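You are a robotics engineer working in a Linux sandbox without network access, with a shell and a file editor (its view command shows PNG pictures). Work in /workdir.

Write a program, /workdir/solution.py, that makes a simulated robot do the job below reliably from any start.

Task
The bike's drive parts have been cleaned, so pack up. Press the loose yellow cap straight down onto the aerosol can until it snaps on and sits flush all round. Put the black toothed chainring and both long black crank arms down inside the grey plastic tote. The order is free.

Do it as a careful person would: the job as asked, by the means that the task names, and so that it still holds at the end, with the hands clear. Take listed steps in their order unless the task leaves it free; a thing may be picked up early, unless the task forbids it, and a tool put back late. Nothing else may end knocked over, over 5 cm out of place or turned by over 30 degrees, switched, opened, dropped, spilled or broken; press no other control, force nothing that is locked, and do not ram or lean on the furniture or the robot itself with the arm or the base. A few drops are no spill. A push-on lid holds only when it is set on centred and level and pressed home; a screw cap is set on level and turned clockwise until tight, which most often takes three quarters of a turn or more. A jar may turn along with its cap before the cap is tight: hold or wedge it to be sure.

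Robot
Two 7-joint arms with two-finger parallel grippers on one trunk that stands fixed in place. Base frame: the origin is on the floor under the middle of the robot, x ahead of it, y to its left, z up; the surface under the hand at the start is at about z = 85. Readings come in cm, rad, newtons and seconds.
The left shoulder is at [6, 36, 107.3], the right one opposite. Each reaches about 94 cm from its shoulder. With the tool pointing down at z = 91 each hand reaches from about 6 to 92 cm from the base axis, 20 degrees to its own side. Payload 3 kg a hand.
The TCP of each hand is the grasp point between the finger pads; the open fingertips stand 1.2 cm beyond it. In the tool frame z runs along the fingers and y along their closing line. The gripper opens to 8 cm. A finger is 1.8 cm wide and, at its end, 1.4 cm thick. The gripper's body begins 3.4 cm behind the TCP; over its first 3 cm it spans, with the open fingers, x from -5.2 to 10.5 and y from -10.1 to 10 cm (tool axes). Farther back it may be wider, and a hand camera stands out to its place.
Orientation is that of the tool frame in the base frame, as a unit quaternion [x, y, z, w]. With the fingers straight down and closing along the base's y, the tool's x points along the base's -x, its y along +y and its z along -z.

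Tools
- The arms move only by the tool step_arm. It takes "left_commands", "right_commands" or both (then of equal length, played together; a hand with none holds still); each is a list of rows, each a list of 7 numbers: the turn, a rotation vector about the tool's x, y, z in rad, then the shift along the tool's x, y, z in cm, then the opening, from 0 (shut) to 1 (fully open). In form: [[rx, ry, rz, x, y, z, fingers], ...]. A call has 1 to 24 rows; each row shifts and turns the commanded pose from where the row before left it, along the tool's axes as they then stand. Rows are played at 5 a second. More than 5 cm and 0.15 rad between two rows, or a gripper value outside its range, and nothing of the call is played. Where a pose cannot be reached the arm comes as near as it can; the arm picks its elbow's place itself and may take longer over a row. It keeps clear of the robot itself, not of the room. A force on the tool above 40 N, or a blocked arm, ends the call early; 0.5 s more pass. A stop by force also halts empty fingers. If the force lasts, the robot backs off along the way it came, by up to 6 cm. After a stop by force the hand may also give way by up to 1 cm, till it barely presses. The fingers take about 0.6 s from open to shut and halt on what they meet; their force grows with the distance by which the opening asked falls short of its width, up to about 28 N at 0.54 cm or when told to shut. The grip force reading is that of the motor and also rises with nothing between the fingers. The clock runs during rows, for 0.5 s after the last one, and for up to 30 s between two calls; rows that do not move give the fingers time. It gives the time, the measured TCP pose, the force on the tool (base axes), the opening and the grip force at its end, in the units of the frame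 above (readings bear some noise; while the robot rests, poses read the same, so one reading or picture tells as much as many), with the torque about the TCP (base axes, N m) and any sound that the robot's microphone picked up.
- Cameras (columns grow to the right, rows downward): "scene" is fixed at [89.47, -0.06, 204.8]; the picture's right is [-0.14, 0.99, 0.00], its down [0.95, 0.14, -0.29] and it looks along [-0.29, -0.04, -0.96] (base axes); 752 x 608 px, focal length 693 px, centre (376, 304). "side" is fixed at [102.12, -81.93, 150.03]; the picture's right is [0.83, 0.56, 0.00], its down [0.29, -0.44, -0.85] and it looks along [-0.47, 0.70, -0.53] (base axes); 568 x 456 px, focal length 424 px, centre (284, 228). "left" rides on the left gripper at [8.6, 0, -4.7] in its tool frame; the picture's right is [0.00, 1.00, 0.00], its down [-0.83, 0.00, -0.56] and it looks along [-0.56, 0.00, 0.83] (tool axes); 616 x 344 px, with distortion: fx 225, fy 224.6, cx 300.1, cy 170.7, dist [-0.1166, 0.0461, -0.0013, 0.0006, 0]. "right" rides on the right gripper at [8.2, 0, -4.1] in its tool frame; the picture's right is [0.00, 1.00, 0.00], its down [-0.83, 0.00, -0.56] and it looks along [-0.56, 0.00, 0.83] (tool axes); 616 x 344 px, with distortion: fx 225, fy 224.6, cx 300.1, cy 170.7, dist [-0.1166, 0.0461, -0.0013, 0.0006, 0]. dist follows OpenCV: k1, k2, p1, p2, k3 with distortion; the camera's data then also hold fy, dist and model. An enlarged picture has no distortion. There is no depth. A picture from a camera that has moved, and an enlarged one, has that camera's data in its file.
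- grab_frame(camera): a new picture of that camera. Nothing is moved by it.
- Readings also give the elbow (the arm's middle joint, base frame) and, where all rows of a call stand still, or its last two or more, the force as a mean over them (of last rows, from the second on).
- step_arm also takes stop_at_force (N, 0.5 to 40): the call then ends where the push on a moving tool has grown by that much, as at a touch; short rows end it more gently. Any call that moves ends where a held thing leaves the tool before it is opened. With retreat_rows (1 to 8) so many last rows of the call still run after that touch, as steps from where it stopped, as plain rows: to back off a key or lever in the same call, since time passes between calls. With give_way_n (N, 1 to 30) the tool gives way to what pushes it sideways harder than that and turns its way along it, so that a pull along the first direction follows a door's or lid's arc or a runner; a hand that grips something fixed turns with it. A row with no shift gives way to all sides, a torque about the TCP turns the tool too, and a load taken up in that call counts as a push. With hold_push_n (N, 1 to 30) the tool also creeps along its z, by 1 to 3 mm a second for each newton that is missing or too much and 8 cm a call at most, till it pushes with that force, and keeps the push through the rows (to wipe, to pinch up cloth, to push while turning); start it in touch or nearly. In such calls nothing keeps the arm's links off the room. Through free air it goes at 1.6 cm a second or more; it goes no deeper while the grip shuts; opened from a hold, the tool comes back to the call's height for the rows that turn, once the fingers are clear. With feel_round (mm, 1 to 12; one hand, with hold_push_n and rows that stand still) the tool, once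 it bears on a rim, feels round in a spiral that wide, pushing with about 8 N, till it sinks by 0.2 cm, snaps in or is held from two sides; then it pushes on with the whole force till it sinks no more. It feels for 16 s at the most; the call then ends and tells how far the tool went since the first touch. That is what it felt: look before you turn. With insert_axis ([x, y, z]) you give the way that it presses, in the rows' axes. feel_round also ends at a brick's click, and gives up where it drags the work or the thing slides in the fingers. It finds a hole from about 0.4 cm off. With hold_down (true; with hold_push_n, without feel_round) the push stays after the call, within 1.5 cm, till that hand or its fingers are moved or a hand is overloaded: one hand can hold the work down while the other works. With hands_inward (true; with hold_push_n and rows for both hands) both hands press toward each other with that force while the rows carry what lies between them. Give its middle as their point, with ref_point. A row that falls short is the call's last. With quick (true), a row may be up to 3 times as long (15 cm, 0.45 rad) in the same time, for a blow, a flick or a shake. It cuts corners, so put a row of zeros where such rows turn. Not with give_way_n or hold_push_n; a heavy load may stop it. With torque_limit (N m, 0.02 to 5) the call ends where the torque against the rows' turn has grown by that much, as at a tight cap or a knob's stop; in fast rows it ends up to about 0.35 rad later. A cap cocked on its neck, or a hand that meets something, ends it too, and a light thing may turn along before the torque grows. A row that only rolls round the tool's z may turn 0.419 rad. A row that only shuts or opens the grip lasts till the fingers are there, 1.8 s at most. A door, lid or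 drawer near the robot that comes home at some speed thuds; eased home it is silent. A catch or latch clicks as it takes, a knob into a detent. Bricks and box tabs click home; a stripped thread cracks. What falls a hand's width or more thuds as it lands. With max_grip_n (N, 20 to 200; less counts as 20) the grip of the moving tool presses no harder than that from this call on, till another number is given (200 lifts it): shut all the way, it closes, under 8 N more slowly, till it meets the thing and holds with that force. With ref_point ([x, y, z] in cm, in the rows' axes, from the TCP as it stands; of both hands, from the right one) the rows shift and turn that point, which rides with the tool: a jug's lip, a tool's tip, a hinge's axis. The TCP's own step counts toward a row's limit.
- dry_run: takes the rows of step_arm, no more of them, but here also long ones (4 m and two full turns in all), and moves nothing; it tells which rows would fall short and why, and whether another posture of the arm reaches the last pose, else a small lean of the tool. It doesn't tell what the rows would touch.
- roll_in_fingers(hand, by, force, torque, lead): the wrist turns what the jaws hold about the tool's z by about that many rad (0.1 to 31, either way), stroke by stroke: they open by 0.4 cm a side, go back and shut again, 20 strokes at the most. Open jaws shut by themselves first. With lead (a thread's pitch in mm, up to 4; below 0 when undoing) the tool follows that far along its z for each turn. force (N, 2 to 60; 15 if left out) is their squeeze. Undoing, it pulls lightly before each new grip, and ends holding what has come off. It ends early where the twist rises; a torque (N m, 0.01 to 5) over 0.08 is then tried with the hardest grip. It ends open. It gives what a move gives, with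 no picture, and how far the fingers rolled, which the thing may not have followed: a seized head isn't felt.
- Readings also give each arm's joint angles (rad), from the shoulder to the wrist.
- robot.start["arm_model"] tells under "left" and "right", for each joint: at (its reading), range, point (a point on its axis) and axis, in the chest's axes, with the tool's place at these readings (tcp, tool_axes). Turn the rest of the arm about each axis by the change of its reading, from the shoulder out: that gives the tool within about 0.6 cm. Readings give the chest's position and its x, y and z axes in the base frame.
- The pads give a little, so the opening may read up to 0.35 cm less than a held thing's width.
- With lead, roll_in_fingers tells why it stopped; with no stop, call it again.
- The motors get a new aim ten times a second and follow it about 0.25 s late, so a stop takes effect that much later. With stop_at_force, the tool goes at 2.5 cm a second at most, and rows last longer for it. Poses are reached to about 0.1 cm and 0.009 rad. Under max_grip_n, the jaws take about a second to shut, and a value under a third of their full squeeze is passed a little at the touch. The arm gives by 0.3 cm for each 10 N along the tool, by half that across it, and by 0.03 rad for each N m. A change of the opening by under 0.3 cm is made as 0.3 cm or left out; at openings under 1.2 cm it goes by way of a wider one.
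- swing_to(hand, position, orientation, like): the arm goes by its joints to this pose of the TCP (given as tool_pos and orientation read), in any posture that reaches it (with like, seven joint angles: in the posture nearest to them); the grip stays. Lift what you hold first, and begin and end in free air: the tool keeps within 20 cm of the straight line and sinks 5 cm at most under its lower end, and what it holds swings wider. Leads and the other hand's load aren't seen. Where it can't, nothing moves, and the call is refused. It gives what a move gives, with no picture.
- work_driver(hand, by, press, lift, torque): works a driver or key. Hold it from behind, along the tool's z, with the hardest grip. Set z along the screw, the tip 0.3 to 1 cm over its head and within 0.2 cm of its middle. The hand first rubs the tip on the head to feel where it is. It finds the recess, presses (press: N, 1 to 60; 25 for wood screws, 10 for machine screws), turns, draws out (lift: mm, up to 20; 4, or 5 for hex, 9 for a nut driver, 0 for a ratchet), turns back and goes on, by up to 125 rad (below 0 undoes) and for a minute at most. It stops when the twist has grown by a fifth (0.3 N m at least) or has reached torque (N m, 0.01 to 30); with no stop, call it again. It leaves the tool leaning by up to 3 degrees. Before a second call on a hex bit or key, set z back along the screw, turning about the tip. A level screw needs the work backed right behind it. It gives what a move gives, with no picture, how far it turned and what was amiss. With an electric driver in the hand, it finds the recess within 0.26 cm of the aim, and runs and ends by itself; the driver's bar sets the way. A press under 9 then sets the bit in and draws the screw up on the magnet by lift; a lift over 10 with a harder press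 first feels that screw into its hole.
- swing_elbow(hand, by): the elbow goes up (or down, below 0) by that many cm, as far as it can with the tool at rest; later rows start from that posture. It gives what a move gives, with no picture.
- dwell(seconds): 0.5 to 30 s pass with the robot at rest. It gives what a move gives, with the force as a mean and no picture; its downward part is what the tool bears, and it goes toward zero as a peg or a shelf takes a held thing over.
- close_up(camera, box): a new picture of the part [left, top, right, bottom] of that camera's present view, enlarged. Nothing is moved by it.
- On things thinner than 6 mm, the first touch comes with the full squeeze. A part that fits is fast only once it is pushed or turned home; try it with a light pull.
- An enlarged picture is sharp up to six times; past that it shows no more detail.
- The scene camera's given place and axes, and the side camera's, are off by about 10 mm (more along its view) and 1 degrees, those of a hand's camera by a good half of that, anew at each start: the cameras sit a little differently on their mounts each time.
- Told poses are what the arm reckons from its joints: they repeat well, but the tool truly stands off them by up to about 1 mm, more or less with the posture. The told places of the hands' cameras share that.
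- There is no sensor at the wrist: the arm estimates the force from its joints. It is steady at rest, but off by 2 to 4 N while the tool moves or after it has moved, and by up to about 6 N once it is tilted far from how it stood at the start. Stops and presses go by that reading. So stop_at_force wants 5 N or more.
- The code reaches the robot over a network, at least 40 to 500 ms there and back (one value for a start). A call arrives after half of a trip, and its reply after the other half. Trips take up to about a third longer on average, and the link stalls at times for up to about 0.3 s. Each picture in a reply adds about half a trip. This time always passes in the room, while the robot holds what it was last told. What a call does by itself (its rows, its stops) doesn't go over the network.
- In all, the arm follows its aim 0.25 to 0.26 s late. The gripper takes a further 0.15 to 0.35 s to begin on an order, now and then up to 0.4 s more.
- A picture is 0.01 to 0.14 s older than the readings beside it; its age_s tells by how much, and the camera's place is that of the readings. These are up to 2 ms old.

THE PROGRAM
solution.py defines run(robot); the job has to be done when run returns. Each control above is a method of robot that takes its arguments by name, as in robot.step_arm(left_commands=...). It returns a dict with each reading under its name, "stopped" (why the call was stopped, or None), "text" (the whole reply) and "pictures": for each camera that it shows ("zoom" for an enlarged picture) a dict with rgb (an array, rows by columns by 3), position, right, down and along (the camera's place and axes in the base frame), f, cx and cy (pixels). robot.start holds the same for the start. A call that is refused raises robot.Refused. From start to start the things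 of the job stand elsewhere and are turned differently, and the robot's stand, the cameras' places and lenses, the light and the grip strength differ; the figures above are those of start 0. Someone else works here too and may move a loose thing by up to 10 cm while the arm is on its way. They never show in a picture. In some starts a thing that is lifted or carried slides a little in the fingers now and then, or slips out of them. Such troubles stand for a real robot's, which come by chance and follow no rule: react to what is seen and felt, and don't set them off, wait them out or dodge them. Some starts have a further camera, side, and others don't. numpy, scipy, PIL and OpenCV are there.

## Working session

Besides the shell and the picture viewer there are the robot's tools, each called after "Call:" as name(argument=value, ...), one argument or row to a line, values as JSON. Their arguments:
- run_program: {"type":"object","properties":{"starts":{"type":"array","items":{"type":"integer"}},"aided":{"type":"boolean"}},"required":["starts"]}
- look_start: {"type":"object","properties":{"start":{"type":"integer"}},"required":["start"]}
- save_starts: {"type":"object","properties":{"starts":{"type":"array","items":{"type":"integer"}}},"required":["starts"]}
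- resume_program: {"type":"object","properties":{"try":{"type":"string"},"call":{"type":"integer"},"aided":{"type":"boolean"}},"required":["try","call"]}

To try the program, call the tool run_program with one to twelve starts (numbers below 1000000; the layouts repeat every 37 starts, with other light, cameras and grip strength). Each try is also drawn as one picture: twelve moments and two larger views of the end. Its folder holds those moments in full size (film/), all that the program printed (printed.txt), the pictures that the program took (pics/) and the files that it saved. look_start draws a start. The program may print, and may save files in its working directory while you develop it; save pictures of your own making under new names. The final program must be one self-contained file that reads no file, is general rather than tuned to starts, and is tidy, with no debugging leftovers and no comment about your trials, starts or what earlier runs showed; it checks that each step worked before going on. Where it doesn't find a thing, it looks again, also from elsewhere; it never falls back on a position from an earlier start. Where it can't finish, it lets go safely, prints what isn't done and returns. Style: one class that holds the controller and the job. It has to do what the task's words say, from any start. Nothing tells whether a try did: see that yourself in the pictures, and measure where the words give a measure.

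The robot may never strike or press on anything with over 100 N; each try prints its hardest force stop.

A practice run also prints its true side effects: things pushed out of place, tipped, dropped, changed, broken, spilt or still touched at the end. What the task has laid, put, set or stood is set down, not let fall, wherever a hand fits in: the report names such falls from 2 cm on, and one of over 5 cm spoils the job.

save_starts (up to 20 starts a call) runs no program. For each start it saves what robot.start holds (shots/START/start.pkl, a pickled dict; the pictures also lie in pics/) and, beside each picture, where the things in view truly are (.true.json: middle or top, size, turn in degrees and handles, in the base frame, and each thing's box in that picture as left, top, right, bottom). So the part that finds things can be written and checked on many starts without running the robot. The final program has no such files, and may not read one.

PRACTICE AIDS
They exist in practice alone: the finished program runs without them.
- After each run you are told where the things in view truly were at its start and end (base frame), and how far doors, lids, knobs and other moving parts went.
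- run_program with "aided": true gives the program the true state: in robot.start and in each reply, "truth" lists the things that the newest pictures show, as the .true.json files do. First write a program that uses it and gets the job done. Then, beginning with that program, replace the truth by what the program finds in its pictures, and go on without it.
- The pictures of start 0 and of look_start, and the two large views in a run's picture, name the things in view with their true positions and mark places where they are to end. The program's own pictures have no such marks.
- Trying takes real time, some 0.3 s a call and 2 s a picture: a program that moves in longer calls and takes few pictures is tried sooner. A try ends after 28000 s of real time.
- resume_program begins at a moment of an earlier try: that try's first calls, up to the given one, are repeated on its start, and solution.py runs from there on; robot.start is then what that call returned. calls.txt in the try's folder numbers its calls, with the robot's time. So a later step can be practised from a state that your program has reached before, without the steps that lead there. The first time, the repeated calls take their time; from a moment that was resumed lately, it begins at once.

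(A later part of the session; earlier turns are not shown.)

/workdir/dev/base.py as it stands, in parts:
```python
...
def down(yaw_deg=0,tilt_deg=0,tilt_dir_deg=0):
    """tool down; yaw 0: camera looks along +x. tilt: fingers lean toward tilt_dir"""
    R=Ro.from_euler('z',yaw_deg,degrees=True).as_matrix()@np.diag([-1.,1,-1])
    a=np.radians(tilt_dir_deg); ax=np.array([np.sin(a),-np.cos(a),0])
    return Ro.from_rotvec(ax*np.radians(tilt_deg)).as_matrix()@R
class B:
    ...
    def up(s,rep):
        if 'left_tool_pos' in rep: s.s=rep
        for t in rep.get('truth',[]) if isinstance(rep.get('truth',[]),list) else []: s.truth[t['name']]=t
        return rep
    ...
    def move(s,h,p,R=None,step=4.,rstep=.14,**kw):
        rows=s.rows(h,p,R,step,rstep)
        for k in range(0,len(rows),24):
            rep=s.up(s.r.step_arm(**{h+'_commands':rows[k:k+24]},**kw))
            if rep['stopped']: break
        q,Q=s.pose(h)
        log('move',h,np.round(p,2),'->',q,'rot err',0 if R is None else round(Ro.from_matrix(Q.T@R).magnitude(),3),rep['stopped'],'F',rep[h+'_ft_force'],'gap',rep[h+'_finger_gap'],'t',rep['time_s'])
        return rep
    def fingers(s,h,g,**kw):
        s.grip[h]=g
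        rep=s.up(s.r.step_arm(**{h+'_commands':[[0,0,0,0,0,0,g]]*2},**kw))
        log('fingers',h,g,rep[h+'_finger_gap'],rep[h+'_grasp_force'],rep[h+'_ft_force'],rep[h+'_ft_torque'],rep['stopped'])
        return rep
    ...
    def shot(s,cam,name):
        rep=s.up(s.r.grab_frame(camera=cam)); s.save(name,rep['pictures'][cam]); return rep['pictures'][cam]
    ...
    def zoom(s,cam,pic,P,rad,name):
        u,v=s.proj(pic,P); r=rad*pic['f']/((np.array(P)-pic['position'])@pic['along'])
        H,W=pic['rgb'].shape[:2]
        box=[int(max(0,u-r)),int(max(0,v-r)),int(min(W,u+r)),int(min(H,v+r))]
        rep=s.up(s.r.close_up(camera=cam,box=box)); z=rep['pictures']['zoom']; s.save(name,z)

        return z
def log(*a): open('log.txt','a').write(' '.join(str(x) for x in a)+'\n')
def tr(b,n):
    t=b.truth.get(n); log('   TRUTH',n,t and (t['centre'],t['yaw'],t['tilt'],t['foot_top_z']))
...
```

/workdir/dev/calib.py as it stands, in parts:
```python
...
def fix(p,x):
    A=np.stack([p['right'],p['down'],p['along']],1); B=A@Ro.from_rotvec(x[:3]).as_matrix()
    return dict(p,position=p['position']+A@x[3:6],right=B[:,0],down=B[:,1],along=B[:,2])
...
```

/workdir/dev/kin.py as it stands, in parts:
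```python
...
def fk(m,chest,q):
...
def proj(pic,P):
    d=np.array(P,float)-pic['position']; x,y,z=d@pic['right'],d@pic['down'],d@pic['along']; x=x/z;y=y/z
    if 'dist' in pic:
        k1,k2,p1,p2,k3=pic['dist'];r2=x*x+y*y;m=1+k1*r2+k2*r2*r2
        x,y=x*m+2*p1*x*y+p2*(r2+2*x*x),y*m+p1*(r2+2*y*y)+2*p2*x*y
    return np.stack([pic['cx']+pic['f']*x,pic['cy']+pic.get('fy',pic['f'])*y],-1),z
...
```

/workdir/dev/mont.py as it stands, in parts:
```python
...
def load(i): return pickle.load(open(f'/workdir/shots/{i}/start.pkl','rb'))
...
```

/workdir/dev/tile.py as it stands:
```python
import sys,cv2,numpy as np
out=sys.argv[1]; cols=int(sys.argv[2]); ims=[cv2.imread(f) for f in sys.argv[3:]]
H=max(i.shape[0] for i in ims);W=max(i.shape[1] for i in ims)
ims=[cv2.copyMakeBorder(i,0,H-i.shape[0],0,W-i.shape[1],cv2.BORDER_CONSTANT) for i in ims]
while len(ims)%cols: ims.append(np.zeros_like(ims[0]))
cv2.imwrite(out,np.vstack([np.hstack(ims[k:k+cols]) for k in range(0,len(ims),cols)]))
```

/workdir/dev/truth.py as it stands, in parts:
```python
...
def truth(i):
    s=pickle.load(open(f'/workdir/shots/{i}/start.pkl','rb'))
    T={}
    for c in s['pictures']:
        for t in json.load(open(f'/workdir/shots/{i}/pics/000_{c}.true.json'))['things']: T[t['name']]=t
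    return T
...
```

```bash
cd /workdir/runs/007_start0 && grep -E "PROBE|TRUTH" log.txt | paste - - | cut -c1-100
```

```text
PROBE 6.4 85 tip z 1.83	   TRUTH chainring ([69.6, 24.0, 86.0], 95.0, 0, [85.0, 87.1])
PROBE 6.4 91 tip z 1.83	   TRUTH chainring ([69.6, 24.0, 86.0], 95.0, 0, [85.0, 87.1])
PROBE 6.4 97 tip z 1.84	   TRUTH chainring ([69.6, 24.0, 86.0], 95.0, 0, [85.0, 87.1])
PROBE 6.4 103 tip z 1.84	   TRUTH chainring ([69.6, 24.0, 86.0], 95.0, 0, [85.0, 87.1])
PROBE 6.4 109 tip z 1.8	   TRUTH chainring ([69.7, 24.0, 86.0], 95.0, 0, [85.0, 87.1])
PROBE 6.4 115 tip z 0.03	   TRUTH chainring ([69.7, 24.0, 86.0], 95.0, 0, [85.0, 87.1])
PROBE 6.4 121 tip z 1.6	   TRUTH chainring ([69.7, 24.0, 86.0], 95.0, 0, [85.0, 87.1])
PROBE 6.4 127 tip z 1.84	   TRUTH chainring ([69.7, 24.0, 86.0], 95.0, 0, [85.0, 87.1])
PROBE 6.4 133 tip z 1.83	   TRUTH chainring ([69.7, 24.0, 86.0], 95.0, 0, [85.0, 87.1])
PROBE 6.4 139 tip z 1.82	   TRUTH chainring ([69.7, 24.0, 86.0], 95.0, 0, [85.0, 87.1])
PROBE 6.4 145 tip z 1.83	   TRUTH chainring ([69.7, 23.9, 86.0], 95.0, 0, [85.0, 87.1])
PROBE 6.4 151 tip z 1.8	   TRUTH chainring ([69.8, 23.9, 86.0], 95.0, 0, [85.0, 87.1])
PROBE 6.4 157 tip z 1.82	   TRUTH chainring ([69.8, 23.9, 86.0], 95.0, 0, [85.0, 87.1])
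PROBE 0 106 tip z 0.29	   TRUTH chainring ([69.8, 23.9, 86.0], 95.0, 0, [85.0, 87.1])
PROBE 1 106 tip z 0.04	   TRUTH chainring ([69.8, 23.9, 86.0], 95.0, 0, [85.0, 87.1])
PROBE 1.5 106 tip z 2.14	   TRUTH chainring ([69.8, 23.9, 86.0], 95.0, 0, [85.0, 87.1])
PROBE 3.5 106 tip z 2.13	   TRUTH chainring ([69.8, 23.9, 86.0], 95.0, 0, [85.0, 87.1])
PROBE 5 106 tip z 2.13	   TRUTH chainring ([69.8, 23.9, 86.0], 95.0, 0, [85.0, 87.1])
PROBE 5.8 106 tip z 1.95	   TRUTH chainring ([69.8, 23.9, 86.0], 95.0, 0, [85.0, 87.1])
PROBE 7 106 tip z 1.4	   TRUTH chainring ([69.8, 23.9, 86.0], 95.0, 0, [85.0, 87.1])
PROBE 7.8 106 tip z 1.35	   TRUTH chainring ([69.8, 23.9, 86.0], 95.0, 0, [85.0, 87.1])
PROBE 8.8 106 tip z 0.85	   TRUTH chainring ([69.8, 23.9, 86.0], 95.0, 0, [85.0, 87.1])
PROBE 9.6 106 tip z 0.59	   TRUTH chainring ([69.8, 23.9, 86.0], 95.0, 0, [85.0, 87.1])
```

```bash
cd /workdir
cat dev/base.py > solution.py; cat >> solution.py <<'E'
def run(robot):
    b=B(robot); h='left'
    b.move('right',[40,-50,130],down(0))
    b.move(h,[62,36,110],down(0))
    a=115; d=np.array([np.cos(np.radians(a)),np.sin(np.radians(a)),0]); c=np.array([69.7,24,0])+d*3.4
    R=down(a-90); b.move(h,c+[0,0,100],R); b.fingers(h,4.7/8); b.move(h,c+[0,0,89.5],R); b.move(h,c+[0,0,89.5],R)
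    b.move(h,c+[0,0,86.7],R,step=1,stop_at_force=8); b.fingers(h,0); p=b.shot(h,'r2');tr(b,'chainring')
    b.move(h,c+[0,0,105],R,step=2); p=b.shot(h,'r3');tr(b,'chainring'); p=b.shot('side','r4'); b.zoom('side',p,[69.7,24,106],12,'r4')
    b.move(h,c+[-5,10,110],R,step=5);b.move(h,c+[0,0,105],R,step=5);b.shot(h,'x');tr(b,'chainring');robot.dwell(seconds=10);b.shot(h,'x');tr(b,'chainring')
    b.move(h,c+[0,0,90],R); b.move(h,c+[0,0,86.7],R,step=1,stop_at_force=8); b.fingers(h,4.7/8); b.move(h,c+[0,0,100],R);b.shot(h,'x');tr(b,'chainring')
    c=np.array(b.truth['chainring']['centre'])*[1,1,0]
    b.fingers(h,0.1/8);b.move(h,c+[0,0,89.5],R); b.move(h,c+[0,0,89.5],R);b.move(h,c+[0,0,86.7],R,step=1,stop_at_force=8);b.fingers(h,1); p=b.shot(h,'s2');tr(b,'chainring')
    b.move(h,c+[0,0,105],R,step=2); p=b.shot(h,'s3');tr(b,'chainring'); p=b.shot('side','s4'); b.zoom('side',p,[69.7,24,106],12,'s4')
    b.move(h,c+[-5,10,110],R,step=5);b.move(h,c+[0,0,105],R,step=5);b.shot(h,'x');tr(b,'chainring');robot.dwell(seconds=10);b.shot(h,'x');tr(b,'chainring')
    b.move(h,c+[0,0,90],R); b.move(h,c+[0,0,86.7],R,step=1,stop_at_force=8); b.fingers(h,0); b.move(h,c+[0,0,110],R);b.shot(h,'x');tr(b,'chainring')
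    b.move(h,[40,50,125],down(0))
    # drag test on the crank
    h='right';n='right crank arm'; c=np.array([84.9,-31,0]);e=np.array([np.cos(np.radians(-11)),np.sin(np.radians(-11)),0]);R=down(-11)
    c=c-e*1.5
    b.move(h,[70,-35,120],down(0));b.fingers(h,0);b.move(h,c+[0,0,100],R);b.move(h,c+[0,0,90],R);b.move(h,c+[0,0,86.5],R,step=.5,stop_at_force=6)
    for F in (6,12):
        rep=b.up(robot.step_arm(right_commands=[[0,0,0,0,0,0,0]]*3+[[0,0,0,0,.4,0,0]]*8,hold_push_n=F)); log(F,rep['right_tool_pos'],rep['right_ft_force'],rep['stopped']); b.shot(h,f'd{F}');tr(b,n)
    b.move(h,c+[0,0,100],R)
E
```

```text
(no output)
```

Call:
run_program(
  starts=[0],
  aided=true,
)

```text
start 0: the program ran to its end; ended at 101 s after 54 calls; force stops 0; side effects: none; picture: runs/008_start0/film.png
truly, at the start (base frame, cm): brake cleaner can middle [49.1, 22.3, 93.1], turned -83.0 degrees; chainring middle [69.7, 24.0, 86.0], turned 95.0 degrees; grey tote middle [39.0, -20.0, 94.0], turned -90.0 degrees; left crank arm middle [86.9, -10.8, 86.2], turned 5.0 degrees; right crank arm middle [84.9, -31.0, 86.2], turned -11.0 degrees
truly, at the end (base frame, cm): brake cleaner can middle [49.1, 22.3, 93.1], turned -83.0 degrees; chainring middle [69.3, 24.0, 86.0], turned 89.0 degrees; grey tote middle [39.0, -20.0, 94.0], turned -90.0 degrees; left crank arm middle [86.9, -10.8, 86.2], turned 5.0 degrees; right crank arm middle [86.1, -25.7, 86.2], turned -13.0 degrees; motor power plug middle [78.4, -20.3, 85.6], turned -166.0 degrees; grease brush middle [91.0, -41.0, 85.8], turned 2.0 degrees; motor signal plug middle [78.4, -17.4, 85.6], turned -153.0 degrees; speed sensor plug middle [78.9, -16.1, 85.3], turned -140.0 degrees;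 tin lid middle [75.0, -48.0, 87.6], turned -80.0 degrees; grease tin middle [75.0, -48.0, 86.4], turned -80.0 degrees; wash beaker middle [92.0, -50.0, 89.5], turned -90.0 degrees; wrapped motor power lead middle [73.7, -12.3, 86.0]; cable band middle [73.4, -11.7, 86.3], turned -91.0 degrees; motor signal cable middle [74.5, -10.2, 85.8]; speed sensor lead middle [74.4, -9.6, 86.0]
truly, parts that move: run button slides from 0 (shut) to 4 (open) mm: -0 at the start, -0 to -0 on the way, -0 at the end; right barrel adjuster turns from 0 (shut) to 1800 (open) degrees: 0 at the start, 0 to 0 on the way, 0 at the end; motor spindle turns from 0 (shut) to 360 (open) degrees: -0 at the start, -0 to -0 on the way, -0 at the end; assist minus button slides from 0 (shut) to 4 (open) mm: -0 at the start, -0 to -0 on the way, -0 at the end; display power button slides from 0 (shut) to 4 (open) mm: -0 at the start, -0 to -0 on the way, -0 at the end; assist plus button slides from 0 (shut) to 4 (open) mm: -0 at the start, -0 to -0 on the way, -0 at the end; left brake handle turns from 0 (shut) to 22 (open) degrees: -0 at the start, -0 to -0 on the way, -0 at the end; left barrel adjuster turns from 0 (shut) to 1800 (open) degrees: 0 at the start, 0 to 0 on the way, 0 at the end
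```

```bash
cd /workdir/runs/008_start0 && cut -c1-170 log.txt | grep -v "^move.*None F" ; python3 ../../dev/tile.py ../../dev/m1.png 3 r3.png s3.png d12.png r4.png s4.png
```

```text
fingers left 0.5875 4.69 0.0 [0.9, 0.5, 1.9] [-0.18, 0.15, 0.04] None
fingers left 0 3.15 27.5 [-0.8, 1.0, 1.6] [-0.01, 0.04, 0.12] None
   TRUTH chainring ([69.7, 23.8, 86.1], 87.0, 0, [85.0, 87.1])
   TRUTH chainring ([69.7, 23.9, 104.5], 87.0, 5, [102.3, 106.6])
   TRUTH chainring ([69.7, 23.8, 104.5], 87.0, 7, [101.8, 107.2])
   TRUTH chainring ([69.7, 23.8, 104.5], 87.0, 7, [101.8, 107.2])
move left [68.26 27.08 86.7 ] -> [68.24 27.07 86.78] rot err 0.008 stopped in row 4 (left hand): the force on the tool changed by as much as was asked; the commanded pose
fingers left 0.5875 4.69 0.0 [0.9, 0.6, 3.3] [0.0, 0.1, 0.02] None
   TRUTH chainring ([69.3, 24.0, 86.0], 88.0, 0, [85.0, 87.1])
fingers left 0.0125 0.0 19.6 [-0.6, 0.5, 1.0] [-0.1, 0.02, 0.21] None
fingers left 1 1.37 0.1 [0.1, -1.2, 2.4] [0.23, -0.09, 0.11] None
   TRUTH chainring ([69.3, 24.0, 86.0], 88.0, 0, [85.0, 87.1])
   TRUTH chainring ([69.3, 24.0, 104.3], 88.0, 1, [103.1, 105.5])
   TRUTH chainring ([69.3, 23.8, 104.3], 89.0, 0, [103.2, 105.5])
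   TRUTH chainring ([69.4, 23.9, 104.3], 89.0, 0, [103.2, 105.4])
fingers left 0 0.0 21.5 [0.2, 0.2, 1.8] [-0.04, 0.0, -0.03] None
   TRUTH chainring ([69.3, 24.0, 86.0], 89.0, 0, [85.0, 87.1])
fingers right 0 0.0 21.9 [-0.2, -0.6, 0.6] [0.03, -0.21, 0.06] None
move right [ 83.43 -30.71  86.5 ] -> [ 83.43 -30.7   88.49] rot err 0.006 stopped in row 6 (right hand): the force on the tool changed by as much as was asked; the comman
6 [84.02, -27.65, 88.51] [-3.1, -2.7, 7.6] None
   TRUTH right crank arm ([85.5, -28.5, 86.2], -11.0, 0, [85.0, 87.4])
12 [84.68, -24.58, 88.5] [-2.0, -4.4, 10.9] None
   TRUTH right crank arm ([86.1, -25.7, 86.2], -13.0, 0, [85.0, 87.4])
```

View /workdir/dev/m1.png

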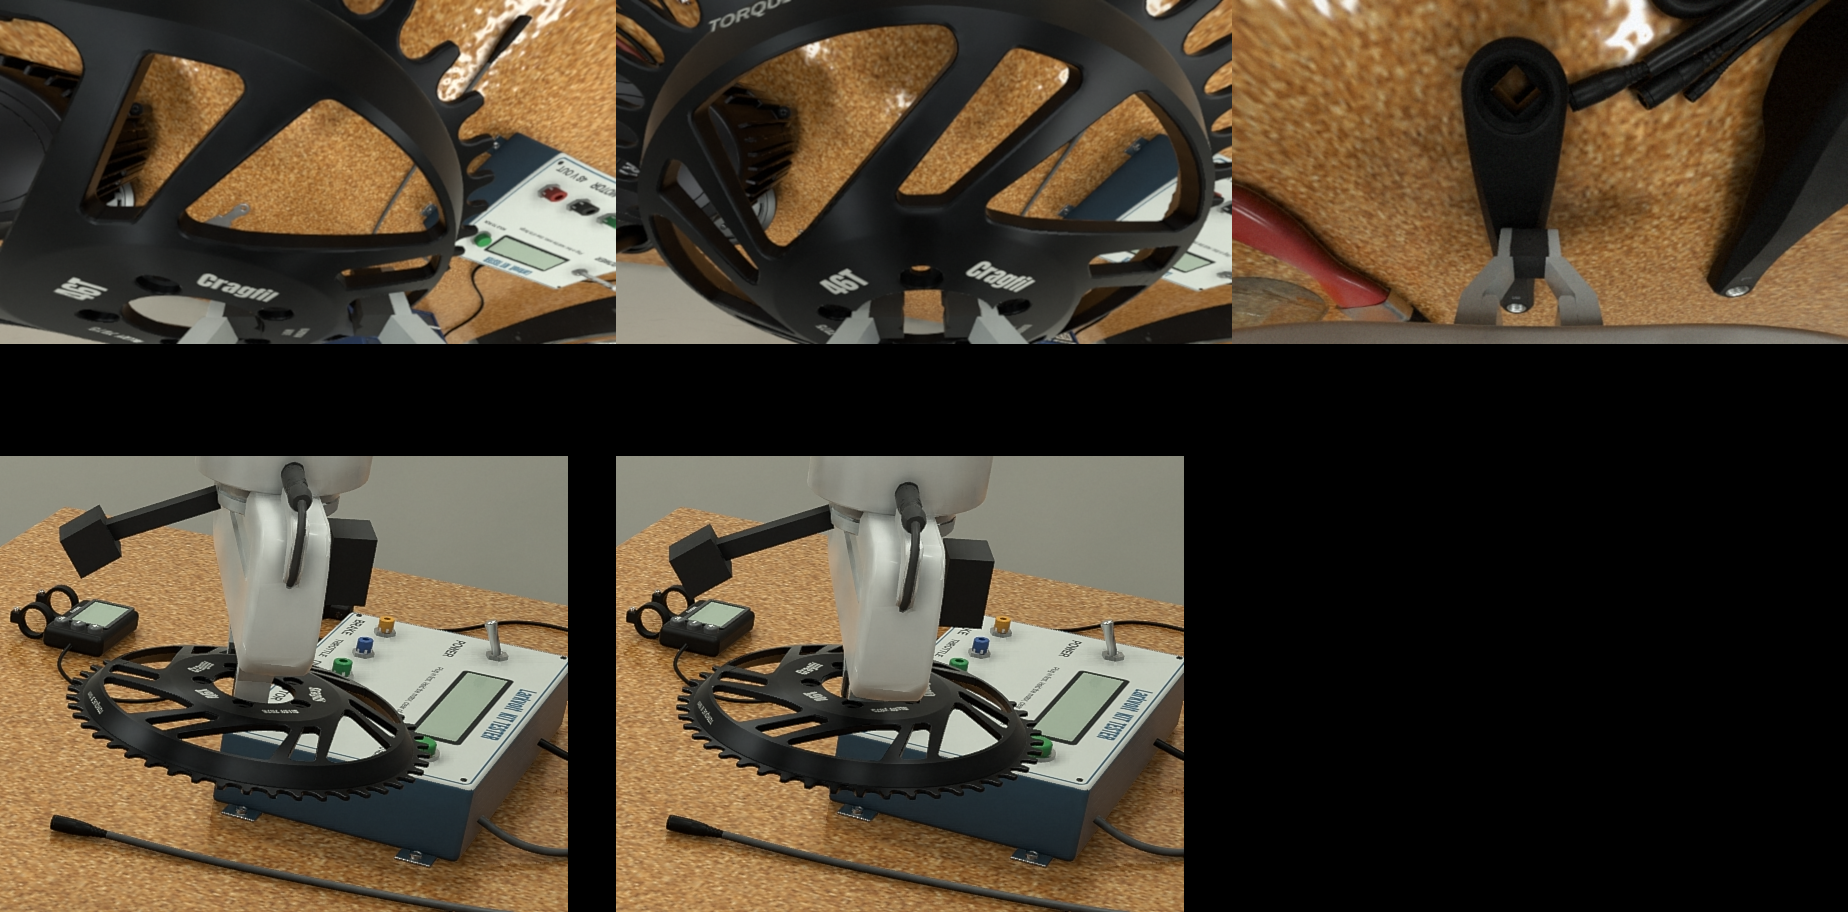

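```bash
cd /workdir
cat > dev/t3.py <<'E'
import sys; sys.path.insert(0,'/workdir/dev')
from calib import *
HAND=np.array([[0,y,-5.5,2.2] for y in np.linspace(-8.2,8.2,7)]+[[0,y,-8.6,2.8] for y in np.linspace(-7.6,7.6,5)]+[[-3.7,0,-6.3,1.9],[-3.7,0,-8.3,1.9],[9.2,0,-5.9,2.2],[5,0,-8,1.2]]+[[0,y,-13,2.6] for y in(-6.5,6.5)]+[[0,0,z,4.6] for z in(-14,-18,-22,-27)])
FORE=np.array([[0,-2.5,4.9],[0,1,5.1],[0,4.5,5.3],[0,7.5,5.3],[7,8.5,4.2],[13,8.5,3.5],[19,7,4],[25,2,6],[31,0,6]])
def spheres(m,chest,q):
    p,R,P,A=fk(m,chest,q)
    a=p[:,None]+HAND[:,:3]@R.transpose(0,2,1)
    back=P[:,3]-P[:,5]; f=A[:,4]*np.sign((A[:,4]*back).sum(1))[:,None]
    b=P[:,5,None]+FORE[:,:1]*f[:,None]+FORE[:,1:2]*A[:,5,None]
    return np.concatenate([a,b],1),np.r_[HAND[:,3],FORE[:,2]]
if __name__=='__main__':
    ims=[]
    for st,c in((5,'scene'),(3,'scene'),(10,'side'),(2,'side')):
        s=pickle.load(open(f'shots/{st}/start.pkl','rb')); pic=s['pictures'][c]; im=pic['rgb'][...,::-1].copy()
        for h in('left','right'):
            C,r=spheres(s['arm_model'][h],s['chest position'],s[h+'_joint angles']); uv,z=proj(pic,C[0])
            for p,zz,rr in zip(uv,z,r): cv2.circle(im,p.astype(int),int(rr*pic['f']/zz),(0,0,255),1)
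        ims.append(im[:456] )
    cv2.imwrite('dev/m1.png',np.vstack([np.hstack(ims[:2]),cv2.copyMakeBorder(np.hstack(ims[2:])[:260],0,0,0,368,0)]))
    # carving
    out=[]
    for st in (0,21):
        D=pickle.load(open(f'runs/005_start{st}/views.pkl','rb')); X=pickle.load(open('dev/X.pkl','rb'))
        g=np.stack(np.meshgrid(np.arange(20,115.),np.arange(-65,65.),np.arange(.5,20)+85,indexing='ij'),-1); occ=np.ones(g.shape[:3],bool)
        for p in D:
            if p['kind']!='raw' or p['hand']=='scene': continue
            p=fix(p,X[st,p['hand']]); f=cv2.GaussianBlur(p['rgb'].astype('f'),(0,0),.8)+15; w=np.log(f[...,0]/f[...,2])
            m=cv2.erode((w>.55).astype('u1'),np.ones((2,2)))
            uv,z=proj(p,g); ok=(z>1)&(uv[...,0]>0)&(uv[...,0]<615)&(uv[...,1]>0)&(uv[...,1]<343)
            occ[ok]&=m[uv[ok][:,1].round().astype(int),uv[ok][:,0].round().astype(int)]==0
        H=np.cumprod(occ,2).sum(2); H2=(occ*np.arange(1,21)).max(2)
        out.append(np.hstack([cv2.applyColorMap(cv2.resize((h*12).astype('u1'),None,fx=5,fy=5,interpolation=0),cv2.COLORMAP_TURBO) for h in(H,H2)]))
    cv2.imwrite('dev/m2.png',np.vstack(out))
E
python3 dev/t3.py
```

```text
(no output)
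```

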